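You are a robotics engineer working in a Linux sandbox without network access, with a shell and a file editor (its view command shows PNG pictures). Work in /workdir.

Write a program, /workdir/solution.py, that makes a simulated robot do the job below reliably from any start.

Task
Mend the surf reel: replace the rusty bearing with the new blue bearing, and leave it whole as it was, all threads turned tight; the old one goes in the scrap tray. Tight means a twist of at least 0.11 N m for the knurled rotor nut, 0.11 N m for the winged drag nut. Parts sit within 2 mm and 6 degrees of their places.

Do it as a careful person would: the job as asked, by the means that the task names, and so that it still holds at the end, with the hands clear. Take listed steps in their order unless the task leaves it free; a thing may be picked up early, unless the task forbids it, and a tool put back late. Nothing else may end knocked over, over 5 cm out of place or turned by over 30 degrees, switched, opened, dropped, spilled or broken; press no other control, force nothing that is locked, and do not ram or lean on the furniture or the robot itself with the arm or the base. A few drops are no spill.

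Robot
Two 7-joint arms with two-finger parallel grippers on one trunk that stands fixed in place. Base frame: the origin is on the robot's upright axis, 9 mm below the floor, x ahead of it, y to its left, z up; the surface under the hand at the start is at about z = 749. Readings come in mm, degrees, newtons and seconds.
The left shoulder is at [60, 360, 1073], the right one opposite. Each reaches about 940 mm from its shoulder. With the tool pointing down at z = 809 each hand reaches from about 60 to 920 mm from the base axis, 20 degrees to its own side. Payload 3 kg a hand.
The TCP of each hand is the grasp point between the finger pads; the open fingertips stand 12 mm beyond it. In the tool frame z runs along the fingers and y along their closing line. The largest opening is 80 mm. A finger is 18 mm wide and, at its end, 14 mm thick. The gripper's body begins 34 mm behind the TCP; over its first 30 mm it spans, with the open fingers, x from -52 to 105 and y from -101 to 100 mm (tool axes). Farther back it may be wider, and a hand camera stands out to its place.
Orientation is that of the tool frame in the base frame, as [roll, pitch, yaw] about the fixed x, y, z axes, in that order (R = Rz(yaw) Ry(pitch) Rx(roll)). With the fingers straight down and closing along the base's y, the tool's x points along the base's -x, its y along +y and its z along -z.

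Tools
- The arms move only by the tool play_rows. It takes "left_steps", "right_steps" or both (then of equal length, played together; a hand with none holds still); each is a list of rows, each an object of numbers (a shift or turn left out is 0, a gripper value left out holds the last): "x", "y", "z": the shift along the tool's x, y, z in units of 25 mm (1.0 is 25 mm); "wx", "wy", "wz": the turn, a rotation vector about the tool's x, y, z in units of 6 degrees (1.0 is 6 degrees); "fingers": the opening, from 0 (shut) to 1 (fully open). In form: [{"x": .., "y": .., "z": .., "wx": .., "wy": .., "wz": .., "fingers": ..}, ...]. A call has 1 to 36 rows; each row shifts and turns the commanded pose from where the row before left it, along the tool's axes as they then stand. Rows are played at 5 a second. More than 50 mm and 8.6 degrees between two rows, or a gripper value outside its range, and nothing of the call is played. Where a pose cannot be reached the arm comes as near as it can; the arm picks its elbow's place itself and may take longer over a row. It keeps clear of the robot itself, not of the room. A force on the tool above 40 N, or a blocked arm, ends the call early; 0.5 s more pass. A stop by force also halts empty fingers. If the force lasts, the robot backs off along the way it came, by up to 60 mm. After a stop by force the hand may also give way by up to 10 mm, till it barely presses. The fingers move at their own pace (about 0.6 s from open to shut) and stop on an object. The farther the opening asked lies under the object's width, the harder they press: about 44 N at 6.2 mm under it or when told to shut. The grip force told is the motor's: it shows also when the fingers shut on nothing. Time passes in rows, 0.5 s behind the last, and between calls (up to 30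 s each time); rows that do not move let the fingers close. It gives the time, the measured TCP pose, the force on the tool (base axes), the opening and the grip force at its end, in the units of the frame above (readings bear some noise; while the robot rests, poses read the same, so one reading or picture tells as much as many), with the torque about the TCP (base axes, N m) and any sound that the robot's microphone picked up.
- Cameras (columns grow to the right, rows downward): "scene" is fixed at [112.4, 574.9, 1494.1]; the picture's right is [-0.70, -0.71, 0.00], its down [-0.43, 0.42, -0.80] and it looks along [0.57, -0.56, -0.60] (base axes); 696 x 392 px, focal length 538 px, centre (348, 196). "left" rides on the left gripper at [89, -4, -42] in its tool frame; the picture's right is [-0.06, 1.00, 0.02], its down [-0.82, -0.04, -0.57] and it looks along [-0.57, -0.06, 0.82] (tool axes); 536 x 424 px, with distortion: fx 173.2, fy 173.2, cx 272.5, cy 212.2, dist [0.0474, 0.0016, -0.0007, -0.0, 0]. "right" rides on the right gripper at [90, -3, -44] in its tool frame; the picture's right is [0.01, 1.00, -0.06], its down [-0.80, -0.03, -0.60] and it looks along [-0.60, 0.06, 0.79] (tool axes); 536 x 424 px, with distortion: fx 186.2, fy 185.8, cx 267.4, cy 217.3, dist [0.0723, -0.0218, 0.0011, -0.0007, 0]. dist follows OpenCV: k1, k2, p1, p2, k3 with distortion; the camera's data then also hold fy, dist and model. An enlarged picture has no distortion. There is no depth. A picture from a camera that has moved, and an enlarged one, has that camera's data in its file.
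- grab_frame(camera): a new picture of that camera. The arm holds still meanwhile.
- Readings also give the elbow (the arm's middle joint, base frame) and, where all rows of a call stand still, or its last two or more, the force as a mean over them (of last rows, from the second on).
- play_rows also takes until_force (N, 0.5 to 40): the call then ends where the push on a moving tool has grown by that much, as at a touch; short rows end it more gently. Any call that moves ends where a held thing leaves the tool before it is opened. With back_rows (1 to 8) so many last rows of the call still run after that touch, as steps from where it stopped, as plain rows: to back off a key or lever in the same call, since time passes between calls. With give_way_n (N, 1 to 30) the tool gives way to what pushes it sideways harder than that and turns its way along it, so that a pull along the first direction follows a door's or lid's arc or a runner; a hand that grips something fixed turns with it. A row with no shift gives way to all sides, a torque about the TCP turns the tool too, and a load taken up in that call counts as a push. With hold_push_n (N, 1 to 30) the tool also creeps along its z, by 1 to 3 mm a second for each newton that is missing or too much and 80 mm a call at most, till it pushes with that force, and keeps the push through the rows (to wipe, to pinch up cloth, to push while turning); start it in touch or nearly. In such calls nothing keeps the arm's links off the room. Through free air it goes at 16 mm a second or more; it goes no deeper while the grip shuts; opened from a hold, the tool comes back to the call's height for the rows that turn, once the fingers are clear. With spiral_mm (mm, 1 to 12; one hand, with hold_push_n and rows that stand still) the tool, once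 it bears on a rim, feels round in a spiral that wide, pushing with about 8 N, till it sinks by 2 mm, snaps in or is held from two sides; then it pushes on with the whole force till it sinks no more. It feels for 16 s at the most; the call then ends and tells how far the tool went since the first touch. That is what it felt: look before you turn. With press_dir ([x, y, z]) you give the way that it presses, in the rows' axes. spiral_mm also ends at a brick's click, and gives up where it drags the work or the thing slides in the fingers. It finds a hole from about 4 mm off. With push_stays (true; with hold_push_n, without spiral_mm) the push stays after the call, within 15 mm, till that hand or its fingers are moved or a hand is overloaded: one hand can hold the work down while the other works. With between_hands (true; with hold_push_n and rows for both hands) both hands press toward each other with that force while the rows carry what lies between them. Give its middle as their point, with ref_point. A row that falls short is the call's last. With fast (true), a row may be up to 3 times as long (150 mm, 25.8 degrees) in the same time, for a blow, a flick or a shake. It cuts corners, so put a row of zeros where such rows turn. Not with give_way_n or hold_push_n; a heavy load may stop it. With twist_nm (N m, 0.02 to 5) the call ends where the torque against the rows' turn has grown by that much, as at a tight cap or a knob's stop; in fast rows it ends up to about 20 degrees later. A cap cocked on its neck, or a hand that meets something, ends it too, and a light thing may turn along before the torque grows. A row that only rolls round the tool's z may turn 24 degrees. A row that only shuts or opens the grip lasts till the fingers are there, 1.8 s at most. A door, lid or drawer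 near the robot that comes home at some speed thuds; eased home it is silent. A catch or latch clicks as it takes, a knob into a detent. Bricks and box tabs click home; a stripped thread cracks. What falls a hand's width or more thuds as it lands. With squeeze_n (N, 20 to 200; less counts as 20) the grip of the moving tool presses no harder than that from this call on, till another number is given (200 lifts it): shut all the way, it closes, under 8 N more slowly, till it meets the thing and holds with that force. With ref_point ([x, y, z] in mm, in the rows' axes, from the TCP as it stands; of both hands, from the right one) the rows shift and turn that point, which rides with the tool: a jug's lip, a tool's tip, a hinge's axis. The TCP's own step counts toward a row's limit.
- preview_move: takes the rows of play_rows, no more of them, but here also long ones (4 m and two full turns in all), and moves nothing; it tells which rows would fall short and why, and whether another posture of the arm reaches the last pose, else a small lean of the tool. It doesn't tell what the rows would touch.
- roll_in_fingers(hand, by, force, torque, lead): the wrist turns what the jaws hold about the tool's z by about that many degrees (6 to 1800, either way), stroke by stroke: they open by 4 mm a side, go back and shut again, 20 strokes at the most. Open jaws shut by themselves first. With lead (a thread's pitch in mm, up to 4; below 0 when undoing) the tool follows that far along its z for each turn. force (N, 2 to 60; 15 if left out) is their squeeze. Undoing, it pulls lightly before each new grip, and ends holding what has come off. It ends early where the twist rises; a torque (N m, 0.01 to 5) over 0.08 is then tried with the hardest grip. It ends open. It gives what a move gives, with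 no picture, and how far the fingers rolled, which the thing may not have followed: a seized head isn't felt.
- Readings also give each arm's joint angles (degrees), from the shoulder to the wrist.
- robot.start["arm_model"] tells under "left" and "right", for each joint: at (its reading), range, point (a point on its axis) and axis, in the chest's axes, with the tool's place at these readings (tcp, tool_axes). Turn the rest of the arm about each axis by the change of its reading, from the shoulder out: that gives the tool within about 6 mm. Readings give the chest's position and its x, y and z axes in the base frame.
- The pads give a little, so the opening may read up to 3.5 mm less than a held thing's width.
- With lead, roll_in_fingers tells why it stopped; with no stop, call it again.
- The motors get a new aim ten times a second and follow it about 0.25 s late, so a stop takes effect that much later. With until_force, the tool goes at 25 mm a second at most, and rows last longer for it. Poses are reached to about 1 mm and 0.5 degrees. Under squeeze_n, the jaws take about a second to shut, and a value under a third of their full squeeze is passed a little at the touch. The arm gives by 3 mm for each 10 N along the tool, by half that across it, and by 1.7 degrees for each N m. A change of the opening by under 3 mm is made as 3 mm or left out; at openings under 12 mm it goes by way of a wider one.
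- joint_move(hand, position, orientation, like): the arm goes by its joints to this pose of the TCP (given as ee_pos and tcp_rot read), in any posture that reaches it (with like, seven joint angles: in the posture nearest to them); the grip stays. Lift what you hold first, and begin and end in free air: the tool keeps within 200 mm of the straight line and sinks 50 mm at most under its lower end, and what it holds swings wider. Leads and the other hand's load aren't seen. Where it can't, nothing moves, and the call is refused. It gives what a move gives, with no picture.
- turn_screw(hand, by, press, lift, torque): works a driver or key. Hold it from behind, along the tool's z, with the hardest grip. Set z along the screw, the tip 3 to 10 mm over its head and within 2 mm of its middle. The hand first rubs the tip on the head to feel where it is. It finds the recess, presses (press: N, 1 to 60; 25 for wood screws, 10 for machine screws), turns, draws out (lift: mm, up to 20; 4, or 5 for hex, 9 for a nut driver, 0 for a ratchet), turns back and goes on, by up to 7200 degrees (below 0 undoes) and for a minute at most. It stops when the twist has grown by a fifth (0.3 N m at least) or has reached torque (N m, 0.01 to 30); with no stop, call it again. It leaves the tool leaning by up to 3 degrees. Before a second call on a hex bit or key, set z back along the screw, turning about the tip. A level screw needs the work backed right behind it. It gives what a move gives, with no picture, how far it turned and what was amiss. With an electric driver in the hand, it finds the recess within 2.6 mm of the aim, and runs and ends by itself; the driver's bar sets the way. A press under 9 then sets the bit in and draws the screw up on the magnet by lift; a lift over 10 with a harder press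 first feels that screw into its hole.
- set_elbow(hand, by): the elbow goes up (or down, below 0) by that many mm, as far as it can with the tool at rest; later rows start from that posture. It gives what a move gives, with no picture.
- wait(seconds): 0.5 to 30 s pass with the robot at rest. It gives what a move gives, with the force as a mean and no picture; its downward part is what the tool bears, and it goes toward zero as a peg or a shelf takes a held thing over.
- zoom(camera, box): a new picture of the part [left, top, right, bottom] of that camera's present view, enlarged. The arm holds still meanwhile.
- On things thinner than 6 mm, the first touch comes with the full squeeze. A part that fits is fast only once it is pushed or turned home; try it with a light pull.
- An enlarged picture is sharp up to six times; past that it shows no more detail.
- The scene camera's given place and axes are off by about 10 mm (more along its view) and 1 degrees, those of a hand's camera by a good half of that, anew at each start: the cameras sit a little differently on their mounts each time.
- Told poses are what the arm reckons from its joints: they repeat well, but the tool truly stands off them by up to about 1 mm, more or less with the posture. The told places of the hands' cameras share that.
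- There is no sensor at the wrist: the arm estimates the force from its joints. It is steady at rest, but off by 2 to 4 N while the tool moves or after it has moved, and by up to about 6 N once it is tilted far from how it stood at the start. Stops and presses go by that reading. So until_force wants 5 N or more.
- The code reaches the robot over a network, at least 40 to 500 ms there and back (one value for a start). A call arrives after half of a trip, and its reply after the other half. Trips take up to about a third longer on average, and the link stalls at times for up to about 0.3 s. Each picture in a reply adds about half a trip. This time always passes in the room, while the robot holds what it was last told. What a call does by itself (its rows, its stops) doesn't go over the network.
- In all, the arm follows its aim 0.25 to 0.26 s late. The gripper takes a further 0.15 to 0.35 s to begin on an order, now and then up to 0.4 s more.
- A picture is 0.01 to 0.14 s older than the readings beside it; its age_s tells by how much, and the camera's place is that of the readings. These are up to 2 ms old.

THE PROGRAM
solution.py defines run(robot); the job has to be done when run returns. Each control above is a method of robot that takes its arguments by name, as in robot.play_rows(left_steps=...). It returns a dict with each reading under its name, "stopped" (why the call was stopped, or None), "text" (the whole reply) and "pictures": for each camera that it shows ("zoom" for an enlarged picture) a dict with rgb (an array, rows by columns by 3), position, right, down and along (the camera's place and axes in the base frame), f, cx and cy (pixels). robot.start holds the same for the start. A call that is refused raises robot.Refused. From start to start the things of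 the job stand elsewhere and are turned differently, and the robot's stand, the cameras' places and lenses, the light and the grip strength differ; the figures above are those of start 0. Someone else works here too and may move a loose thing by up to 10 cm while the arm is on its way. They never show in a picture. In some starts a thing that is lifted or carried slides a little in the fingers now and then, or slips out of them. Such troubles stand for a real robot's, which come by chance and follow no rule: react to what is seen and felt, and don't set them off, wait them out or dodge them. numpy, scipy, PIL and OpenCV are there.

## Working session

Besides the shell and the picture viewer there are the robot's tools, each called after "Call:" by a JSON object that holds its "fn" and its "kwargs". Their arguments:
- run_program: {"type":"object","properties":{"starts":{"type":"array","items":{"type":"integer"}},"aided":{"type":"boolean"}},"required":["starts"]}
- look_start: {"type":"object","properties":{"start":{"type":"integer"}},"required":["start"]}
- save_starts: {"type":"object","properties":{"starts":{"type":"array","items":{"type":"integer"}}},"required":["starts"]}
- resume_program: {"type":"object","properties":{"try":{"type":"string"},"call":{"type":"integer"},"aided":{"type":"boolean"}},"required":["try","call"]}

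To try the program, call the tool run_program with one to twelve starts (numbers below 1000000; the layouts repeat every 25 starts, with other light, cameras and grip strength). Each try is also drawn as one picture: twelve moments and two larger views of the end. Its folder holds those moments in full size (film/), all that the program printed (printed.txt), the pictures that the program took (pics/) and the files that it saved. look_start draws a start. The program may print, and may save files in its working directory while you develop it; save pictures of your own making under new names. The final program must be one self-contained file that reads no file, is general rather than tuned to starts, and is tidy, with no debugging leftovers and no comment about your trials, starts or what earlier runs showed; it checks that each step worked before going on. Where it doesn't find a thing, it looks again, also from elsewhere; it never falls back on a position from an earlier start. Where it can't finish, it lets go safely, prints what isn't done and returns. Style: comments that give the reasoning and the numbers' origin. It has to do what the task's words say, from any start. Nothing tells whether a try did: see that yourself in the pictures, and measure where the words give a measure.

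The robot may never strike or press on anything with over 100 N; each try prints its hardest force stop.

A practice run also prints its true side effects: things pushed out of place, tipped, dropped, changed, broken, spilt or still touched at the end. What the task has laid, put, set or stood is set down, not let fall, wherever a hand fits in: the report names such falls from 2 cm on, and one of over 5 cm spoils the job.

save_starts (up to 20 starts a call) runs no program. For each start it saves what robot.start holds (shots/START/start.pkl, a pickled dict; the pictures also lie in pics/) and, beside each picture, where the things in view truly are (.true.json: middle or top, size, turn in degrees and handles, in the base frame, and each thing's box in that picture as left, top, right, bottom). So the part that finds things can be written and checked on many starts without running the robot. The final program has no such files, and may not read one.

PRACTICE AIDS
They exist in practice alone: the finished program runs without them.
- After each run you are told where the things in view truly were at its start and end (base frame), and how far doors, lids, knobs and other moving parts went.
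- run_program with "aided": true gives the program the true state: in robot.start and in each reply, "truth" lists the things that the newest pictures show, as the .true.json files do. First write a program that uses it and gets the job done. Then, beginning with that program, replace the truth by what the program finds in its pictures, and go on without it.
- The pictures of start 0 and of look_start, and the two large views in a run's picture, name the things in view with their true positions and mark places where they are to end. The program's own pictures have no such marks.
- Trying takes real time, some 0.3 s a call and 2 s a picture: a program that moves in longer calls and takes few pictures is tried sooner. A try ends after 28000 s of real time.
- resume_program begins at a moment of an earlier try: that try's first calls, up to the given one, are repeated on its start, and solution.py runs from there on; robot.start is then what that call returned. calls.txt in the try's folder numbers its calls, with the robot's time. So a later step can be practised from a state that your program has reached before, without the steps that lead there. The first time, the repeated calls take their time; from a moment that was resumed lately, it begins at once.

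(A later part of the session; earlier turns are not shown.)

```bash
cd /workdir; cat dev/e1.py dev/z_log.py dev/z_trace.py dev/lib.py
```

```text
NAMES={'drag nut':'winged drag nut','spool':'surf reel spool','rotor':'surf reel rotor','rotor nut':'knurled rotor nut'}
def look_round(self,top,radius,height):
    hand=self.hand;ys=sorted(hand.yaws(-180,0),key=lambda y:abs(y-hand.yaw))
    self.travel(at_height(top,max(top[2]+height-12,self.axis[2]+CRUISE)),ys[0],point=TIPS)
    V=[hand.close_up(top,radius)];hand.roll(ys[1]-ys[0]);return V+[hand.close_up(top,radius)]
Bench.look_round=look_round
def locate(self,part):
    _LOG['tag']='tab '+part.name
    self.look_round(part.place+UP*part.height*.7,part.radius*1.2+12,140)
    t=[t for t in self.hand.reply['truth'] if t['name']==NAMES.get(part.name) or (part.name not in NAMES and part.name in t['name'])]
    t=min(t,key=lambda t:np.linalg.norm(t['centre']-part.place))
    d=np.array(t['centre'][:2])-part.place[:2]-((8,0) if part.name=='rotor' else 0)
    print('   locate',part.name,part.place-self.axis,d,t['tilt'],t['yaw'])
    if np.linalg.norm(d)>1.2: part.place=part.place+np.r_[d,0]
Bench.locate=locate
Bench.search=lambda s,p:False
def locate_tray(self):
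    _LOG['tag']='map';self.survey();t=[t for t in self.hand.reply['truth'] if t['name']=='scrap tray'][0]
    self.tray=at_height(t.get('top') or t['centre'],self.axis[2])
Bench.locate_tray=locate_tray
def find_things(self):
    self.bench.locate_tray();t=[t for t in self.hand.reply['truth'] if t['name']=='blue bearing'][0]
    self.new.place=at_height(t['centre'],self.axis[2]);print('axis',self.axis,self.slack,self.wing,self.bench.facing,self.hand.fix)
    b=self.bench;hull=hand_hull(32);posts=b.posts(self.new)
    sc=[(min(clearance(self.new.place+15*UP+hull@attitude(y).T,posts),15)-abs(y)/100,y) for y in self.hand.sign*np.arange(-180,46,15)]
    print(max(sc));self.new.angle=float(max(sc)[1])
Repair.find_things=find_things
def inspect(self,part):
    _LOG['tag']='hand '+part.name;self.hand.close_up(self.hand.place+UP*part.height/2,part.radius+12)
Repair.inspect=inspect
_ts=Repair.touch_shaft
def touch_shaft(self):
    z=self.axis[2];_ts(self);h=self.hand;out=[]
    h.move(self.on_axis(170),h.yaw,0);h.open(16)
    for y in (-90,0,-180):
        h.move(self.on_axis(158),h.yaw,0);h.roll(y*h.sign-h.yaw);h.settle(self.on_axis(158));h.play([{'fingers':0},{},{}],squeeze_n=200);out.append((h.place-self.axis)[:2].round(2).tolist());g=h.read('grasp_force');h.open(16)
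    print('   touch dz %.2f'%(self.axis[2]-z),out,'grip',g)
Repair.touch_shaft=touch_shaft
def run(robot):
    job=_S['job']=Repair(_Robot(robot))
    try:
        for name,step in job.steps():
            _LOG['tag']=name.split()[-1];_t('=====',name);step()
            print(name,_S['calls'],job.hand.reply['clock'])
    except Stuck as e: print('STUCK',e)
    job.bench.rise();job.bench.survey()
# ---------------- development logging ----------------
import pickle as _pk
_LOG = {"n": 0, "tag": ""}
def _save(hand, view, kind, target=None):
    p = dict(view.picture); p["rgb"] = cv2.imencode(".png", np.asarray(p["rgb"], np.uint8))[1].tobytes()
    d = dict(picture=p, kind=kind, target=target, tag=_LOG["tag"], tcp=hand.tcp, axes=hand.axes, yaw=hand.yaw, lean=hand.lean,
             width=hand.width, side=hand.side, fix=hand.fix, truth=hand.reply.get("truth"), clock=hand.reply.get("clock"))
    _pk.dump(d, open("v%03d_%s.pkl" % (_LOG["n"], _LOG["tag"].replace(" ", "-")), "wb")); _LOG["n"] += 1
_cu, _pi = Hand.close_up, Hand.picture
def _close_up(self, target, radius):
    v = _cu(self, target, radius); _save(self, v, "zoom", np.array(target)); return v
def _picture(self):
    v = _pi(self); _save(self, v, "plain"); return v
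Hand.close_up, Hand.picture = _close_up, _picture
# ---------------- development trace ----------------
np.set_printoptions(precision=1, suppress=True, linewidth=200)
_TR = open("trace.txt", "w"); _S = {"job": None, "calls": 0}
def _t(*a): print(*a, file=_TR, flush=True)
def _state(h):
    j = _S["job"]; ax = j.axis if j is not None and j.axis is not None else np.zeros(3)
    return f"#{_S['calls']} t={h.reply['clock']} {h.side[0]} at={h.place-ax} err={h.place-h.aim} y={h.yaw:.0f} l={h.lean:.0f} w={h.width} F={h.read('contact_force')} Tz={h.read('torque')[2]} j={h.read('joint angles')[[2,3,5,6]].round()}"
def _wrap(cls, name, depth):
    f = getattr(cls, name)
    def g(self, *a, **k):
        r = f(self, *a, **k)
        h = self if isinstance(self, Hand) else self.hand
        args = [x.name if isinstance(x, Part) else round(x, 1) for x in a if isinstance(x, (Part, int, float))]
        if h is not None: _t(" " * depth + name, *args, "->", r if not isinstance(r, (list, View, tuple)) else "..", _state(h))
        return r
    setattr(cls, name, g)
for _n in ("move", "roll", "feel", "grip", "settle"): _wrap(Hand, _n, 4)
for _n in ("travel", "pick", "set_down", "fetch"): _wrap(Bench, _n, 2)
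class _Robot:
    def __init__(s, r): s.r = r; s.start = r.start; s.Refused = r.Refused
    def __getattr__(s, n):
        f = getattr(s.r, n)
        def g(**k):
            _S["calls"] += 1; r = f(**k)
            known = ('clock', 'left_', 'right_', 'chest ', 'left joints', 'right joints', 'stops so far')
            if n == "play_rows":
                for l in r["text"].split("\n"):
                    if not l.startswith(known): _t("      |", l[:200])
            return r
        return g
def _truth(job, hand=None):
    h = hand or job.hand; out = {}
    for cam in (h.side, "scene"):
        for t in job.robot.grab_frame(camera=cam).get("truth") or []: out.setdefault(t["name"], t)
    return out
import glob,pickle,os,sys,json
import numpy as np,cv2
from PIL import Image
np.set_printoptions(precision=2,suppress=True,linewidth=170)
for _f in sorted(glob.glob('/workdir/dev/[a-h]_*.py')): exec(compile(open(_f).read(),_f,'exec'))
def load(f):
    d=pickle.load(open(f,'rb'));d['picture']['rgb']=cv2.imdecode(np.frombuffer(d['picture']['rgb'],np.uint8),1);d['view']=View(d['picture'],d['fix']);d['file']=f
    d['tr']={}
    for t in d['truth'] or []: d['tr'].setdefault(t['name'],t)
    return d
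def loads(pat): return [load(f) for f in sorted(glob.glob('/workdir/runs/'+pat+'.pkl'))]
def sheet(ims,cols,w=268,out='/workdir/pics/m.png',labels=None):
    ims=[np.clip(np.nan_to_num(i),0,255).astype(np.uint8) for i in ims];ims=[i if i.ndim==3 else np.dstack([i]*3) for i in ims]
    h=int(ims[0].shape[0]*w/ims[0].shape[1]);ims=[cv2.resize(i,(w,h),interpolation=cv2.INTER_AREA if w<i.shape[1] else cv2.INTER_CUBIC) for i in ims]
    for i,l in zip(ims,labels or []): cv2.putText(i,str(l),(2,12),0,.45,(255,255,0),1)
    while len(ims)%cols: ims.append(ims[0]*0)
    Image.fromarray(np.vstack([np.hstack(ims[i:i+cols]) for i in range(0,len(ims),cols)])).save(out)
def truth(n):
    o={}
    for f in glob.glob(f'/workdir/shots/{n}/**/*.true.json',recursive=True):
        d=json.load(open(f)); d=d if isinstance(d,list) else d.get('things',d)
        for t in d: o.setdefault(t['name'],t)
    return o
def start(n): return pickle.load(open(f'/workdir/shots/{n}/start.pkl','rb'))
def dots(im,view,P,col=(255,0,255)):
    for u,v in view.project(np.asarray(P).reshape(-1,3)):
        if 0<=u<im.shape[1]-1 and 0<=v<im.shape[0]-1: im[int(round(v)),int(round(u))]=col
    return im
```

```bash
cd /workdir; cat runs/050_start1/printed.txt | cut -c1-220; echo; cat runs/050_start7/printed.txt | cut -c1-220; ls runs/050_start1 | tr '\n' ' '; wc -l runs/050_start*/trace.txt
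```

```text
find the reel 19 21.9
axis [621.7  60.2 740.4] 0.641724333351112 178.0 -3.0 [-4.2 -5.4 -6.3 -0.3 -0.   0.4]
(np.float64(15.0), np.int64(0))
find the blue bearing and the scrap tray 23 29.6
take off the drag nut 88 146.2
take off the spool 100 166.7
   touch dz 0.61 [[-0.14, -0.67], [-0.48, -0.19], [0.26, -0.19]] grip 25.8
feel the shaft 137 207.2
take off the shim 152 230.8
take off the clicker gear 165 254.6
take off the rotor nut 373 624.3
take off the rotor 392 657.7
take off the retainer 410 686.3
put the rusty bearing in the scrap tray 450 756.5
   locate blue bearing [-123.7  -60.2   -0.6] [0. 0.] 0 30.0
fit the blue bearing 488 807.3
   locate retainer [-200.   -80.    -0.6] [0.3 0.8] 0 -112.0
refit the retainer 515 845.4
   locate rotor [-210.   100.    -0.6] [ 0.3 -0.2] 0 -91.0
refit the rotor 545 881.8
   locate rotor nut [-110.   180.    -0.6] [0.3 0.8] 0 -179.0
tight check [16.21484385852125, 13.75773813857802, 15.400000000000006]
refit and tighten the rotor nut 712 1150.6
turn the rotor back 733 1187.6
   locate clicker gear [-170.   160.    -0.6] [ 0.3 -0.2] 0 1.0
refit the clicker gear 760 1219.3
   locate shim [-120.   120.    -0.6] [ 0.3 -0.2] 0 2.0
refit the shim 785 1250.3
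   locate spool [-200.    10.    -0.6] [0.3 0.8] 0 -90.0
refit the spool 816 1287.0
   locate drag nut [-120.    50.    -0.6] [-0.7  0.8] 0 -180.0
drag nut turned 2173.0
refit and tighten the drag nut 898 1423.0

find the reel 19 23.7
axis [785.1 -79.8 739.8] 1.98611347010044 68.0 5.0 [11.3  2.1 -8.9 -0.2 -0.3  0.2]
(np.float64(15.0), np.int64(0))
find the blue bearing and the scrap tray 23 31.7
take off the drag nut 84 146.7
take off the spool 97 170.2
   touch dz 0.01 [[-0.3, 0.67], [-0.4, -0.06], [0.3, -0.01]] grip 33.9
feel the shaft 135 214.4
take off the shim 146 235.0
take off the clicker gear 159 259.2
take off the rotor nut 287 506.6
STUCK the right arm can't get to [785. -80. 838.]: None
calls.txt film film.png pics printed.txt solution.py trace.txt v000_reel.pkl v001_reel.pkl v002_reel.pkl v003_reel.pkl v004_reel.pkl v005_reel.pkl v006_map.pkl v007_rotor.pkl v008_rotor.pkl v009_map.pkl v010_tab-blue-bearing.pkl v011_tab-blue-bearing.pkl v012_hand-blue-bearing.pkl v013_tab-retainer.pkl v014_tab-retainer.pkl v015_hand-retainer.pkl v016_tab-rotor.pkl v017_tab-rotor.pkl v018_hand-rotor.pkl v019_tab-rotor-nut.pkl v020_tab-rotor-nut.pkl v021_hand-rotor-nut.pkl v022_back.pkl v023_back.pkl v024_back.pkl v025_back.pkl v026_tab-clicker-gear.pkl v027_tab-clicker-gear.pkl v028_hand-clicker-gear.pkl v029_tab-shim.pkl v030_tab-shim.pkl v031_hand-shim.pkl v032_tab-spool.pkl v033_tab-spool.pkl v034_hand-spool.pkl v035_tab-drag-nut.pkl v036_tab-drag-nut.pkl v037_hand-drag-nut.pkl v038_hand-drag-nut.pkl    792 runs/050_start1/trace.txt
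   276 runs/050_start7/trace.txt
  1068 total
```

```bash
cd /workdir; grep -n -E "^      \||=====" runs/050_start1/trace.txt | cut -c1-190 | awk -F'|' '{k=$2; gsub(/[0-9.-]+/,"",k); if (k=="" || c[k]++<12) print}' | head -120
```

```text
1:===== find the reel
9:===== find the blue bearing and the scrap tray
11:===== take off the drag nut
78:===== take off the spool
95:===== feel the shaft
98:      | stopped in row 7 (left hand): the force on the tool changed by as much as was asked; the commanded pose now lies on the row's line, as far along as the tool got
101:      | stopped in row 8 (left hand): the force on the tool changed by as much as was asked; the commanded pose now lies on the row's line, as far along as the tool got
114:===== take off the shim
128:      | stopped in row 8 (left hand): the force on the tool changed by as much as was asked; the commanded pose now lies on the row's line, as far along as the tool got
134:===== take off the clicker gear
148:      | stopped in row 8 (left hand): the force on the tool changed by as much as was asked; the commanded pose now lies on the row's line, as far along as the tool got
151:      | stopped in row 2 (left hand): the force on the tool changed by as much as was asked; the commanded pose now lies on the row's line, as far along as the tool got
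155:===== take off the rotor nut
161:      | stopped in row 9 (left hand): the force on the tool changed by as much as was asked; the commanded pose now lies on the row's line, as far along as the tool got
164:      | stopped in row 7 (left hand): the force on the tool changed by as much as was asked; the commanded pose now lies on the row's line, as far along as the tool got
179:      | stopped in row 5 (left hand): the force on the tool passed its limit at 40 N (the readings are from after the stop); the commanded pose is now the measured one
192:      | stopped in row 4 (left hand): the force on the tool passed its limit at 40 N (the readings are from after the stop); the commanded pose is now the measured one
217:      | stopped in row 2 (left hand): the force on the tool passed its limit at 40 N (the readings are from after the stop); the commanded pose is now the measured one
252:      | stopped in row 3 (left hand): the force on the tool changed by as much as was asked; the commanded pose now lies on the row's line, as far along as the tool got
255:      | stopped in row 6 (left hand): the force on the tool changed by as much as was asked; the commanded pose now lies on the row's line, as far along as the tool got
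263:      | stopped in row 9 (left hand): the force on the tool changed by as much as was asked; the commanded pose now lies on the row's line, as far along as the tool got
266:      | stopped in row 7 (left hand): the force on the tool changed by as much as was asked; the commanded pose now lies on the row's line, as far along as the tool got
273:      | stopped in row 3 (left hand): the force on the tool passed its limit at 40 N (the readings are from after the stop); the commanded pose is now the measured one
282:      | stopped in row 3 (left hand): the force on the tool passed its limit at 40 N (the readings are from after the stop); the commanded pose is now the measured one
315:      | stopped in row 4 (left hand): the force on the tool passed its limit at 40 N (the readings are from after the stop); the commanded pose is now the measured one
324:      | stopped in row 3 (left hand): the force on the tool passed its limit at 40 N (the readings are from after the stop); the commanded pose is now the measured one
360:      | stopped in row 8 (left hand): the force on the tool changed by as much as was asked; the commanded pose now lies on the row's line, as far along as the tool got
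366:===== take off the rotor
385:===== take off the retainer
402:===== put the rusty bearing in the scrap tray
440:===== fit the blue bearing
474:===== refit the retainer
495:===== refit the rotor
516:===== refit and tighten the rotor nut
614:      | stopped in row 1 (left hand): the force on the tool passed its limit at 43 N (the readings are from after the stop); the commanded pose is now the measured one
629:      | stopped in row 3 (left hand): the torque grew by the amount asked; the commanded pose is now the measured one
634:      | stopped in row 3 (left hand): the torque grew by the amount asked; the commanded pose is now the measured one
639:      | stopped in row 3 (left hand): the torque grew by the amount asked; the commanded pose is now the measured one
642:===== turn the rotor back
656:===== refit the clicker gear
677:===== refit the shim
698:===== refit the spool
719:===== refit and tighten the drag nut
```

```bash
cd /workdir; sed -n 155,366p runs/050_start1/trace.txt | cut -c1-175 | sed 's/ j=.*//' | grep -v "settle" | head -150
```

```text
===== take off the rotor nut
    move -> True #168 t=260.6 l at=[  0.8  -0.3 144.8] err=[ 0.8 -0.3 -0.2] y=-93 l=25 w=24.2 F=[-1.7 -0.2  1.2] Tz=-0.26
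  travel -93.0 25 25 -> None #168 t=260.6 l at=[  0.8  -0.3 144.8] err=[ 0.8 -0.3 -0.2] y=-93 l=25 w=24.2 F=[-1.7 -0.2  1.2] Tz=-0.26
    move -93.0 25 -> True #171 t=264.1 l at=[  0.2   0.6 120.9] err=[0.2 0.6 0.9] y=-93 l=25 w=24.2 F=[-0.7 -1.3  1.6] Tz=-0.02
    feel -> True #171 t=264.1 l at=[  0.2   0.6 120.9] err=[0.2 0.6 0.9] y=-93 l=25 w=24.2 F=[-0.7 -1.3  1.6] Tz=-0.02
      | stopped in row 9 (left hand): the force on the tool changed by as much as was asked; the commanded pose now lies on the row's line, as far along as the tool got
    move -93.0 25 -> False #172 t=266.4 l at=[  0.    0.6 114.4] err=[0. 0. 0.] y=-93 l=25 w=24.2 F=[-1.4 -0.7  2.5] Tz=-0.32
    move -93.0 25 -> True #173 t=267.2 l at=[ -0.4  -0.1 117.5] err=[-0.4 -0.1  0.1] y=-93 l=25 w=24.2 F=[-0.5 -0.4  0.6] Tz=-0.11
      | stopped in row 7 (left hand): the force on the tool changed by as much as was asked; the commanded pose now lies on the row's line, as far along as the tool got
    move -93.0 25 -> False #174 t=269.2 l at=[  0.2   0.3 114.7] err=[0. 0. 0.] y=-93 l=25 w=24.2 F=[-0.4 -0.4  1.8] Tz=-0.13
    feel -> False #174 t=269.2 l at=[  0.2   0.3 114.7] err=[0. 0. 0.] y=-93 l=25 w=24.2 F=[-0.4 -0.4  1.8] Tz=-0.13
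    move -138.0 25 -> True #175 t=271.0 l at=[  0.5  -0.9 115.2] err=[ 0.5 -0.9  0.1] y=-138 l=25 w=24.2 F=[1.2 0.6 2. ] Tz=-0.31
    grip rotor nut -> True #177 t=272.9 l at=[ -0.6  -0.1 115.5] err=[-0.6 -0.1  0.4] y=-138 l=25 w=18.9 F=[0.1 0.  0.1] Tz=-0.2
    move -48.0 -> True #178 t=276.1 l at=[ -0.5   0.5 115.3] err=[-0.5  0.5  0.2] y=-48 l=25 w=19.4 F=[0.  1.1 0.4] Tz=-0.33
    move -138.0 25 -> True #180 t=280.2 l at=[ -0.4   0.2 115.3] err=[-0.4  0.2  0.2] y=-138 l=25 w=25.3 F=[-1.3  0.2  0.4] Tz=-0.06
    grip rotor nut -> True #181 t=281.2 l at=[ -0.2   0.  115.4] err=[-0.2  0.   0.3] y=-138 l=25 w=19.4 F=[-0.6 -1.   0.4] Tz=-0.06
    move -48.0 -> True #182 t=284.1 l at=[ -0.5  -0.1 115.9] err=[-0.5 -0.1  0.8] y=-48 l=25 w=19.4 F=[ 0.  -0.9  1.3] Tz=-0.14
    move -138.0 25 -> True #184 t=288.3 l at=[ -0.1   0.1 115.3] err=[-0.1  0.1  0.2] y=-138 l=25 w=25.3 F=[-0.1 -1.2  2. ] Tz=-0.22
    grip rotor nut -> True #185 t=289.4 l at=[ -0.    0.1 115.4] err=[-0.   0.1  0.3] y=-138 l=25 w=19.4 F=[-0.8 -0.3  1.9] Tz=-0.12
    move -48.0 -> True #186 t=292.4 l at=[ -0.5   0.  115.6] err=[-0.5  0.   0.5] y=-48 l=25 w=19.4 F=[0.9 1.1 2.3] Tz=-0.41
      | stopped in row 5 (left hand): the force on the tool passed its limit at 40 N (the readings are from after the stop); the commanded pose is now the measured one
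    move -138.0 25 -> False #188 t=295.3 l at=[ -0.7   0.  115.3] err=[0. 0. 0.] y=-72 l=25 w=25.3 F=[-1.7 -0.2 -1.1] Tz=0.04
    grip rotor nut -> True #190 t=297.2 l at=[ -0.3   0.3 115.3] err=[-0.3  0.3  0.2] y=-72 l=25 w=19.4 F=[-1.  -0.2 -0.8] Tz=-0.07
    move -48.0 -> True #191 t=298.6 l at=[ -0.5   0.2 115.4] err=[-0.5  0.2  0.3] y=-48 l=25 w=19.4 F=[ 0.2 -1.4  0.7] Tz=-0.23
    move -138.0 25 -> True #193 t=303.0 l at=[  0.    0.3 114.8] err=[ 0.   0.3 -0.3] y=-138 l=25 w=25.3 F=[-0.3 -1.3  0.1] Tz=-0.34
    grip rotor nut -> True #194 t=304.1 l at=[  0.1   0.2 114.8] err=[ 0.1  0.2 -0.3] y=-138 l=25 w=19.4 F=[ 0.4 -2.3  0.2] Tz=-0.33
    move -48.0 -> True #195 t=307.1 l at=[ -0.5   0.3 115.1] err=[-0.5  0.3 -0. ] y=-48 l=25 w=19.4 F=[-3.3 -2.2 -0.8] Tz=0.01
    move -138.0 25 -> True #197 t=311.2 l at=[ -0.3   0.7 115.1] err=[-0.3  0.7 -0. ] y=-138 l=25 w=25.3 F=[-1.2 -1.1 -0.5] Tz=-0.11
    grip rotor nut -> True #199 t=313.1 l at=[ -0.2  -0.2 115.2] err=[-0.2 -0.2  0.1] y=-138 l=25 w=19.4 F=[-1.5 -1.1 -0.6] Tz=-0.15
    move -48.0 -> True #200 t=316.1 l at=[ -0.4  -0.1 115.3] err=[-0.4 -0.1  0.2] y=-48 l=25 w=19.4 F=[-2.5 -0.2  2.4] Tz=-0.27
      | stopped in row 4 (left hand): the force on the tool passed its limit at 40 N (the readings are from after the stop); the commanded pose is now the measured one
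    move -138.0 25 -> False #202 t=318.5 l at=[ -0.9   0.1 115.9] err=[0. 0. 0.] y=-60 l=25 w=25.3 F=[-0.5  0.2  0.1] Tz=-0.08
    grip rotor nut -> True #204 t=320.2 l at=[  0.1  -0.2 115.3] err=[ 0.1 -0.2  0.2] y=-60 l=25 w=19.5 F=[-1.1  0.4  2.7] Tz=-0.12
    move -48.0 -> True #205 t=321.1 l at=[  0.   -0.2 115.4] err=[ 0.  -0.2  0.3] y=-48 l=25 w=19.5 F=[-1.3  1.   3.2] Tz=-0.21
    move -138.0 25 -> True #207 t=325.5 l at=[  0.8  -0.2 115.2] err=[ 0.8 -0.2  0.1] y=-138 l=25 w=24.5 F=[-0.6 -1.3  1.4] Tz=-0.32
    grip rotor nut -> True #209 t=327.4 l at=[ -0.1   0.1 114.9] err=[-0.1  0.1 -0.2] y=-138 l=25 w=19.5 F=[ 0.  -2.   1.1] Tz=-0.24
    move -48.0 -> True #210 t=330.4 l at=[ -0.4   0.3 115.1] err=[-0.4  0.3 -0. ] y=-48 l=25 w=19.5 F=[0.4 0.7 0.1] Tz=-0.28
    move -138.0 25 -> True #212 t=334.9 l at=[ -0.3   0.4 115.1] err=[-0.3  0.4 -0. ] y=-138 l=25 w=24.5 F=[-0.2 -1.2  1.6] Tz=-0.18
    grip rotor nut -> True #213 t=336.0 l at=[ -0.1   0.2 115. ] err=[-0.1  0.2 -0.1] y=-138 l=25 w=19.5 F=[ 1.2 -2.2  1.6] Tz=-0.17
    move -48.0 -> True #214 t=339.2 l at=[ -0.5   0.4 115.4] err=[-0.5  0.4  0.3] y=-48 l=25 w=19.5 F=[-2.4 -1.8  3. ] Tz=-0.07
    move -138.0 25 -> True #216 t=343.3 l at=[ -0.6   0.5 115.1] err=[-0.6  0.5 -0. ] y=-138 l=25 w=24.5 F=[-1.4 -1.8  1.1] Tz=-0.32
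    grip rotor nut -> True #218 t=345.0 l at=[  0.1   0.4 115. ] err=[ 0.1  0.4 -0.1] y=-138 l=25 w=19.5 F=[-1.8 -0.8  1. ] Tz=-0.36
    move -48.0 -> True #219 t=348.0 l at=[ -0.7   0.5 115.4] err=[-0.7  0.5  0.3] y=-48 l=25 w=19.5 F=[-2.5  1.5  1.6] Tz=-0.2
    move -138.0 25 -> True #221 t=352.5 l at=[  0.2   0.2 115. ] err=[ 0.2  0.2 -0.1] y=-138 l=25 w=24.5 F=[-0.9 -0.6  0.6] Tz=-0.27
    grip rotor nut -> True #222 t=353.6 l at=[ -0.    0.2 115.1] err=[-0.   0.2 -0. ] y=-138 l=25 w=19.5 F=[-1.3 -0.2  0.8] Tz=-0.28
    move -48.0 -> True #223 t=356.6 l at=[ -0.4   0.1 115.2] err=[-0.4  0.1  0.1] y=-48 l=25 w=19.5 F=[-1.1  1.   0.2] Tz=-0.17
    move -138.0 25 -> True #225 t=360.7 l at=[  0.4  -0.1 115. ] err=[ 0.4 -0.1 -0.1] y=-138 l=25 w=24.5 F=[-0.5 -3.   1.3] Tz=-0.3
    grip rotor nut -> True #226 t=361.7 l at=[  0.2   0.4 114.9] err=[ 0.2  0.4 -0.2] y=-138 l=25 w=19.5 F=[-0.2 -3.   1.2] Tz=-0.35
    move -48.0 -> True #227 t=364.7 l at=[ -0.6   0.2 115. ] err=[-0.6  0.2 -0.1] y=-48 l=25 w=19.5 F=[-4.5  1.7 -1. ] Tz=-0.21
      | stopped in row 2 (left hand): the force on the tool passed its limit at 40 N (the readings are from after the stop); the commanded pose is now the measured one
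    move -138.0 25 -> False #229 t=367.2 l at=[ -0.9   0.  115. ] err=[0. 0. 0.] y=-51 l=25 w=24.6 F=[-1.6  0.1 -1.3] Tz=-0.08
    grip rotor nut -> True #231 t=369.1 l at=[ -0.2  -0.2 115.3] err=[-0.2 -0.2  0.2] y=-51 l=25 w=19.5 F=[-1.9 -0.2 -1. ] Tz=-0.07
    move -48.0 -> True #232 t=369.9 l at=[ -0.2  -0.2 115.3] err=[-0.2 -0.2  0.2] y=-48 l=25 w=19.5 F=[-1.6 -1.2 -1.1] Tz=-0.01
    move -138.0 25 -> True #234 t=374.5 l at=[  0.4   0.4 114.9] err=[ 0.4  0.4 -0.2] y=-138 l=25 w=24.5 F=[-1.4  0.1  0.7] Tz=-0.35
    grip rotor nut -> True #235 t=375.6 l at=[  0.3   0.4 115.2] err=[0.3 0.4 0.1] y=-138 l=25 w=19.5 F=[-1.2 -0.3  0.8] Tz=-0.19
    move -48.0 -> True #236 t=378.6 l at=[ -0.8   0.6 115.3] err=[-0.8  0.6  0.2] y=-48 l=25 w=19.5 F=[-5.   2.4 -0.5] Tz=-0.2
    move -138.0 25 -> True #238 t=383.4 l at=[  0.6   0.8 114.8] err=[ 0.6  0.8 -0.3] y=-138 l=25 w=24.5 F=[-0.7 -1.9  1.3] Tz=-0.28
    grip rotor nut -> True #240 t=385.3 l at=[  0.    0.1 115. ] err=[ 0.   0.1 -0.1] y=-138 l=25 w=19.7 F=[-2.   0.   2.1] Tz=-0.27
    move -48.0 -> True #241 t=388.3 l at=[ -0.2   0.1 115.2] err=[-0.2  0.1  0.1] y=-48 l=25 w=19.5 F=[-0.1  0.7 -0.2] Tz=-0.21
    move -138.0 25 -> True #243 t=392.4 l at=[ -0.5   0.1 115.3] err=[-0.5  0.1  0.2] y=-138 l=25 w=24.6 F=[-0.7 -0.9  0.3] Tz=-0.25
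    grip rotor nut -> True #244 t=393.4 l at=[ -0.2   0.  115.1] err=[-0.2  0.   0. ] y=-138 l=25 w=19.7 F=[-1.2 -0.5  0.5] Tz=-0.19
    move -48.0 -> True #245 t=396.3 l at=[ -0.3  -0.1 115.6] err=[-0.3 -0.1  0.5] y=-48 l=25 w=19.7 F=[-0.5 -0.9  1.1] Tz=-0.19
    move -93.0 25 -> True #247 t=399.2 l at=[  0.1  -0.5 116.1] err=[ 0.1 -0.5 -0. ] y=-93 l=25 w=24.6 F=[-0.6 -1.3 -0.6] Tz=-0.26
    move -> True #250 t=406.0 l at=[  0.1  -0.7 120.3] err=[ 0.1 -0.7 -0.1] y=-205 l=0 w=27.7 F=[-0.1 -0.3  0.2] Tz=-0.41
  travel -205 0.0 27 -> None #250 t=406.0 l at=[  0.1  -0.7 120.3] err=[ 0.1 -0.7 -0.1] y=-205 l=0 w=27.7 F=[-0.1 -0.3  0.2] Tz=-0.41
    move -205 0.0 -> True #252 t=407.9 l at=[ -0.1  -0.1 111.5] err=[-0.1 -0.1  0.1] y=-205 l=0 w=27.7 F=[-0.5 -0.4 -0.4] Tz=-0.17
    feel -> True #252 t=407.9 l at=[ -0.1  -0.1 111.5] err=[-0.1 -0.1  0.1] y=-205 l=0 w=27.7 F=[-0.5 -0.4 -0.4] Tz=-0.17
    grip rotor nut 200 -> True #253 t=408.9 l at=[ -0.2  -0.3 111.5] err=[-0.2 -0.3  0.1] y=-205 l=0 w=19.0 F=[-1.2 -1.  -0.4] Tz=-0.18
  pick rotor nut -205 -> True #253 t=408.9 l at=[ -0.2  -0.3 111.4] err=[-0.2 -0.3  0.1] y=-205 l=0 w=19.0 F=[-1.2 -1.  -0.4] Tz=-0.18
    roll 270 0.6 -> True #254 t=412.0 l at=[ -0.3  -0.5 112.3] err=[-0.3 -0.5  0.4] y=65 l=0 w=19.0 F=[-2.  -3.5  2.7] Tz=-0.14
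    roll -270.0 -> True #256 t=417.1 l at=[ -0.6   0.2 111.2] err=[-0.6  0.2 -0.7] y=-205 l=0 w=27.0 F=[-0.2 -0.1 -0.1] Tz=0.01
    grip rotor nut -> True #258 t=418.8 l at=[  0.8  -0.5 111.8] err=[ 0.8 -0.5  0.4] y=-205 l=0 w=19.0 F=[-0.2 -0.4  0.1] Tz=-0.14
    roll 270.0 0.6 -> True #259 t=421.9 l at=[ -0.7  -1.4 112.2] err=[-0.7 -1.4  0.2] y=65 l=0 w=19.0 F=[-2.8  0.3  4.7] Tz=-0.06
    roll -270.0 -> True #261 t=427.1 l at=[  0.4  -0.  111.5] err=[ 0.4 -0.  -0.5] y=-205 l=0 w=27.0 F=[ 0.5  0.  -1. ] Tz=-0.12
    grip rotor nut -> True #262 t=428.3 l at=[  0.3  -0.4 111.3] err=[ 0.3 -0.4 -0.1] y=-205 l=0 w=19.0 F=[ 0.6 -1.1 -0.9] Tz=-0.14
    roll 270.0 0.6 -> True #263 t=431.4 l at=[ -0.5  -0.7 112.1] err=[-0.4 -0.7  0.1] y=65 l=0 w=19.0 F=[-3.9  1.3  1.4] Tz=-0.18
      | stopped in row 3 (left hand): the force on the tool changed by as much as was asked; the commanded pose now lies on the row's line, as far along as the tool got
    move 65.0 0.0 -> False #264 t=432.6 l at=[ -0.7  -0.6 112.1] err=[0. 0. 0.] y=65 l=0 w=19.0 F=[-0.9  1.  -0.8] Tz=-0.11
    move 65.0 0.0 -> True #265 t=433.3 l at=[ -0.5  -0.5 112.1] err=[-0.5 -0.5  3. ] y=65 l=0 w=19.0 F=[-6.3  1.9  5.7] Tz=-0.08
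      | stopped in row 6 (left hand): the force on the tool changed by as much as was asked; the commanded pose now lies on the row's line, as far along as the tool got
    move 65.0 0.0 -> False #266 t=435.1 l at=[ -0.6  -0.5 112.1] err=[0. 0. 0.] y=65 l=0 w=19.0 F=[-4.   0.  -0.8] Tz=-0.21
    feel -> False #266 t=435.1 l at=[ -0.6  -0.5 112.1] err=[0. 0. 0.] y=65 l=0 w=19.0 F=[-4.   0.  -0.8] Tz=-0.21
    move -> True #270 t=444.5 l at=[  0.9   0.6 145.5] err=[0.9 0.6 0.5] y=-93 l=25 w=24.2 F=[-0.7  0.1  0.6] Tz=-0.08
  travel -93.0 25 25 -> None #270 t=444.5 l at=[  0.9   0.6 145.5] err=[0.9 0.6 0.5] y=-93 l=25 w=24.2 F=[-0.7  0.1  0.6] Tz=-0.08
    move -93.0 25 -> True #273 t=448.0 l at=[  0.1   0.3 120.6] err=[0.1 0.3 0.6] y=-93 l=25 w=24.2 F=[ 0.4 -0.6  1.9] Tz=-0.26
    feel -> True #273 t=448.0 l at=[  0.1   0.3 120.6] err=[0.1 0.3 0.6] y=-93 l=25 w=24.2 F=[ 0.4 -0.6  1.9] Tz=-0.26
      | stopped in row 9 (left hand): the force on the tool changed by as much as was asked; the commanded pose now lies on the row's line, as far along as the tool got
    move -93.0 25 -> False #274 t=450.3 l at=[ -0.2   0.9 114.3] err=[0. 0. 0.] y=-93 l=25 w=24.0 F=[-0.5  1.2  2.5] Tz=-0.18
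    move -93.0 25 -> True #275 t=451.1 l at=[  0.6  -0.3 117.4] err=[ 0.6 -0.3  0.1] y=-93 l=25 w=24.2 F=[-0.1  0.8  1.6] Tz=-0.27
      | stopped in row 7 (left hand): the force on the tool changed by as much as was asked; the commanded pose now lies on the row's line, as far along as the tool got
    move -93.0 25 -> False #276 t=453.0 l at=[  0.5  -0.4 115.5] err=[0. 0. 0.] y=-93 l=25 w=24.2 F=[-0.8  0.5  2.2] Tz=-0.24
    feel -> False #276 t=453.0 l at=[  0.5  -0.4 115.5] err=[0. 0. 0.] y=-93 l=25 w=24.2 F=[-0.8  0.5  2.2] Tz=-0.24
    move -138.0 25 -> True #277 t=454.8 l at=[ -0.2  -0.4 115.6] err=[-0.2 -0.4 -0.3] y=-138 l=25 w=24.2 F=[-1.2  0.6  1.2] Tz=-0.3
    grip rotor nut -> True #278 t=455.9 l at=[ -0.2  -0.1 115.9] err=[-0.2 -0.1  0. ] y=-138 l=25 w=19.8 F=[-0.5 -0.1  1.3] Tz=-0.23
    move -48.0 -> True #279 t=458.9 l at=[ -0.5   0.2 116.1] err=[-0.5  0.2  0.2] y=-48 l=25 w=19.8 F=[-0.7 -0.5 -0.2] Tz=-0.18
      | stopped in row 3 (left hand): the force on the tool passed its limit at 40 N (the readings are from after the stop); the commanded pose is now the measured one
    move -138.0 25 -> False #281 t=461.0 l at=[ -0.9   0.4 114.6] err=[0. 0. 0.] y=-54 l=25 w=24.8 F=[0.2 1.3 0.3] Tz=-0.15
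    grip rotor nut -> True #283 t=462.8 l at=[ -0.2  -0.2 115.6] err=[-0.2 -0.2 -0.3] y=-54 l=25 w=19.7 F=[-1.6 -1.2 -0.7] Tz=-0.27
    move -48.0 -> True #284 t=463.5 l at=[ -0.1  -0.2 115.7] err=[-0.1 -0.2 -0.2] y=-48 l=25 w=19.7 F=[-2.1 -2.8 -0.2] Tz=-0.22
    move -138.0 25 -> True #286 t=467.8 l at=[  0.3   0.4 115.8] err=[ 0.3  0.4 -0.1] y=-138 l=25 w=24.6 F=[ 0.2 -0.4  0.9] Tz=-0.16
    grip rotor nut -> True #287 t=469.0 l at=[  0.2   0.4 115.8] err=[ 0.2  0.4 -0.1] y=-138 l=25 w=19.7 F=[0.6 0.1 1. ] Tz=-0.17
    move -48.0 -> True #288 t=472.0 l at=[ -0.5   0.2 116.1] err=[-0.5  0.2  0.2] y=-48 l=25 w=19.7 F=[ 0.9 -1.1  0.2] Tz=-0.25
      | stopped in row 3 (left hand): the force on the tool passed its limit at 40 N (the readings are from after the stop); the commanded pose is now the measured one
    move -138.0 25 -> False #290 t=474.3 l at=[  0.3   1.4 114.7] err=[0. 0. 0.] y=-60 l=25 w=24.6 F=[-0.9 -0.4 -0.6] Tz=-0.03
    grip rotor nut -> True #293 t=477.0 l at=[ -0.2   0.1 116.3] err=[-0.2  0.1  0.4] y=-60 l=25 w=19.5 F=[-0.9 -1.1 -0.7] Tz=-0.21
    move -48.0 -> True #294 t=477.9 l at=[ -0.6  -0.3 116.4] err=[-0.6 -0.3  0.5] y=-48 l=25 w=19.5 F=[ 0.8 -0.9 -1. ] Tz=-0.37
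    move -138.0 25 -> True #296 t=482.2 l at=[  0.4  -0.2 116.6] err=[ 0.4 -0.2  0.7] y=-138 l=25 w=25.4 F=[-0.7 -2.5  1.7] Tz=-0.35
    grip rotor nut -> True #297 t=483.2 l at=[  0.5   0.4 116.5] err=[0.5 0.4 0.6] y=-138 l=25 w=19.5 F=[-0.7 -2.2  1.7] Tz=-0.31
    move -48.0 -> True #298 t=486.1 l at=[ -0.7   0.7 117. ] err=[-0.7  0.7  1.1] y=-48 l=25 w=19.5 F=[-2.1 -0.1 -1.1] Tz=-0.34
    move -138.0 25 -> True #300 t=490.7 l at=[  0.6   0.  116.3] err=[0.6 0.  0.4] y=-138 l=25 w=25.4 F=[-0.9 -0.7 -0.8] Tz=-0.14
    grip rotor nut -> True #301 t=491.8 l at=[  0.5   0.2 116.3] err=[0.5 0.2 0.4] y=-138 l=25 w=19.4 F=[-0.8 -0.3 -1.1] Tz=-0.21
    move -48.0 -> True #302 t=494.8 l at=[ -0.3   0.5 116.7] err=[-0.3  0.5  0.8] y=-48 l=25 w=19.4 F=[-2.  -1.3 -1.1] Tz=-0.24
    move -138.0 25 -> True #304 t=499.1 l at=[  0.9   1.2 116.1] err=[0.9 1.2 0.2] y=-138 l=25 w=25.4 F=[ 0.5 -0.7  0.5] Tz=-0.32
    grip rotor nut -> True #306 t=501.0 l at=[ -0.   -0.2 115.9] err=[-0.  -0.2 -0. ] y=-138 l=25 w=19.5 F=[1.3 0.9 0.7] Tz=-0.23
    move -48.0 -> True #307 t=504.0 l at=[ -0.1  -0.  116.2] err=[-0.1 -0.   0.3] y=-48 l=25 w=19.5 F=[-0.5  1.2 -0.1] Tz=-0.49
    move -138.0 25 -> True #309 t=508.3 l at=[  0.5  -0.2 116.3] err=[ 0.5 -0.2  0.4] y=-138 l=25 w=25.4 F=[-0.1 -0.6  0.3] Tz=-0.12
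    grip rotor nut -> True #310 t=509.4 l at=[ -0.4  -0.1 116.2] err=[-0.4 -0.1  0.3] y=-138 l=25 w=19.5 F=[ 0.3 -0.3  1.4] Tz=-0.18
    move -48.0 -> True #311 t=512.4 l at=[ -0.3  -0.2 116.2] err=[-0.3 -0.2  0.3] y=-48 l=25 w=19.5 F=[ 0.1 -1.   0.1] Tz=-0.06
    move -138.0 25 -> True #313 t=516.5 l at=[  0.2   0.1 116.2] err=[0.2 0.1 0.3] y=-138 l=25 w=25.4 F=[-1.3  0.3  0.2] Tz=0.01
    grip rotor nut -> True #314 t=517.5 l at=[  0.2   0.  116.3] err=[0.2 0.  0.4] y=-138 l=25 w=19.5 F=[-1.3  0.6  0.5] Tz=0.04
    move -48.0 -> True #315 t=520.4 l at=[ -0.7  -0.1 116.4] err=[-0.7 -0.1  0.5] y=-48 l=25 w=19.5 F=[-0.3 -0.1 -0.5] Tz=-0.07
    move -138.0 25 -> True #317 t=524.5 l at=[ -0.   -0.5 116. ] err=[-0.  -0.5  0.1] y=-138 l=25 w=24.5 F=[ 0.1 -1.5  0. ] Tz=-0.23
    grip rotor nut -> True #318 t=526.1 l at=[ -0.1  -0.1 115.7] err=[-0.1 -0.1 -0.2] y=-138 l=25 w=19.5 F=[ 0.3 -1.8  0.7] Tz=-0.22
    move -48.0 -> True #319 t=529.0 l at=[ -0.5   0.2 115.9] err=[-0.5  0.2  0. ] y=-48 l=25 w=19.5 F=[1.  1.4 0.9] Tz=-0.34
    move -138.0 25 -> True #321 t=533.1 l at=[  0.5   0.  116.5] err=[0.5 0.  0.6] y=-138 l=25 w=24.5 F=[-0.9 -0.9  0.6] Tz=-0.28
    grip rotor nut -> True #322 t=534.1 l at=[  0.3   0.1 116.4] err=[0.3 0.1 0.5] y=-138 l=25 w=19.5 F=[-0.9 -0.6  0.9] Tz=-0.26
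    move -48.0 -> True #323 t=537.1 l at=[ -0.7   0.5 116.5] err=[-0.7  0.5  0.6] y=-48 l=25 w=19.5 F=[-1.2  0.4  0.6] Tz=-0.22
      | stopped in row 4 (left hand): the force on the tool passed its limit at 40 N (the readings are from after the stop); the commanded pose is now the measured one
    move -138.0 25 -> False #325 t=539.8 l at=[ -1.1  -0.7 115.7] err=[0. 0. 0.] y=-60 l=25 w=24.5 F=[-0.6 -0.3  0.4] Tz=-0.18
    grip rotor nut -> True #327 t=541.7 l at=[  0.1   0.1 115.4] err=[ 0.1  0.1 -0.5] y=-60 l=25 w=19.7 F=[-1.7 -0.2  0.1] Tz=-0.14
    move -48.0 -> True #328 t=542.7 l at=[ -0.1   0.2 115.5] err=[-0.1  0.2 -0.4] y=-48 l=25 w=19.7 F=[-1.5 -1.1 -1.1] Tz=-0.07
    move -138.0 25 -> True #330 t=547.0 l at=[  0.2  -0.2 115.6] err=[ 0.2 -0.2 -0.3] y=-138 l=25 w=24.6 F=[-0.2 -0.2  0.6] Tz=-0.25
    grip rotor nut -> True #331 t=548.2 l at=[  0.5   0.7 115.5] err=[ 0.5  0.7 -0.4] y=-138 l=25 w=19.7 F=[-0.1 -0.5  0.5] Tz=-0.3
    move -48.0 -> True #332 t=551.2 l at=[ -0.4   0.6 115.9] err=[-0.4  0.6 -0. ] y=-48 l=25 w=19.7 F=[-1.2 -0.3 -1.3] Tz=-0.07
      | stopped in row 3 (left hand): the force on the tool passed its limit at 40 N (the readings are from after the stop); the commanded pose is now the measured one
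    move -138.0 25 -> False #334 t=553.3 l at=[ -0.5   0.7 115.1] err=[0. 0. 0.] y=-55 l=25 w=24.6 F=[-1.  -0.5  0.3] Tz=-0.2
    grip rotor nut -> True #336 t=555.2 l at=[  0.1  -0.1 115.9] err=[ 0.1 -0.1 -0. ] y=-55 l=25 w=19.8 F=[-2.3 -1.8 -0.3] Tz=-0.23
    move -48.0 -> True #337 t=556.0 l at=[  0.    0.1 115.9] err=[0.  0.1 0. ] y=-48 l=25 w=19.8 F=[-0.6 -1.7 -0.4] Tz=-0.07
    move -138.0 25 -> True #339 t=560.3 l at=[  0.4   0.2 115.9] err=[0.4 0.2 0. ] y=-138 l=25 w=24.8 F=[ 0.3 -1.5  0.1] Tz=-0.16
    grip rotor nut -> True #340 t=561.5 l at=[  0.5   0.4 115.8] err=[ 0.5  0.4 -0.1] y=-138 l=25 w=19.8 F=[ 0.2 -1.   0.2] Tz=-0.27
    move -48.0 -> True #341 t=564.4 l at=[ -0.6   0.4 116.4] err=[-0.6  0.4  0.5] y=-48 l=25 w=19.8 F=[-3.5  0.8 -1.4] Tz=-0.18
    move -138.0 25 -> True #343 t=568.9 l at=[  0.5   0.1 115.9] err=[0.5 0.1 0. ] y=-138 l=25 w=24.8 F=[0.  0.1 0.8] Tz=-0.26
    grip rotor nut -> True #344 t=569.9 l at=[  0.4   0.6 115.7] err=[ 0.4  0.6 -0.2] y=-138 l=25 w=19.8 F=[ 0.2 -0.4  1.3] Tz=-0.25
    move -48.0 -> True #345 t=572.9 l at=[ -0.2   0.6 116.4] err=[-0.2  0.6  0.5] y=-48 l=25 w=19.8 F=[-3.9 -1.1  0.1] Tz=-0.27
    move -93.0 25 -> True #347 t=576.2 l at=[  1.2   0.6 117.4] err=[1.2 0.6 0.5] y=-93 l=25 w=24.8 F=[-0.3 -0.7 -0.3] Tz=-0.16
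    move -> True #350 t=583.0 l at=[  0.2   0.3 119.7] err=[ 0.2  0.3 -0.7] y=-205 l=0 w=27.8 F=[0.  1.1 1.3] Tz=-0.2
  travel -205 0.0 27 -> None #350 t=583.0 l at=[  0.2   0.3 119.7] err=[ 0.2  0.3 -0.7] y=-205 l=0 w=27.8 F=[0.  1.1 1.3] Tz=-0.2
    move -205 0.0 -> True #351 t=584.1 l at=[  0.6   0.  111.6] err=[0.6 0.  0.2] y=-205 l=0 w=27.8 F=[-0.6  0.6  0.6] Tz=-0.24
    feel -> True #351 t=584.1 l at=[  0.6   0.  111.6] err=[0.6 0.  0.2] y=-205 l=0 w=27.8 F=[-0.6  0.6  0.6] Tz=-0.24
    grip rotor nut 200 -> True #356 t=589.0 l at=[  0.4   0.  111.5] err=[0.4 0.  0.1] y=-205 l=0 w=19.0 F=[-1.2  0.1  0.8] Tz=-0.15
```

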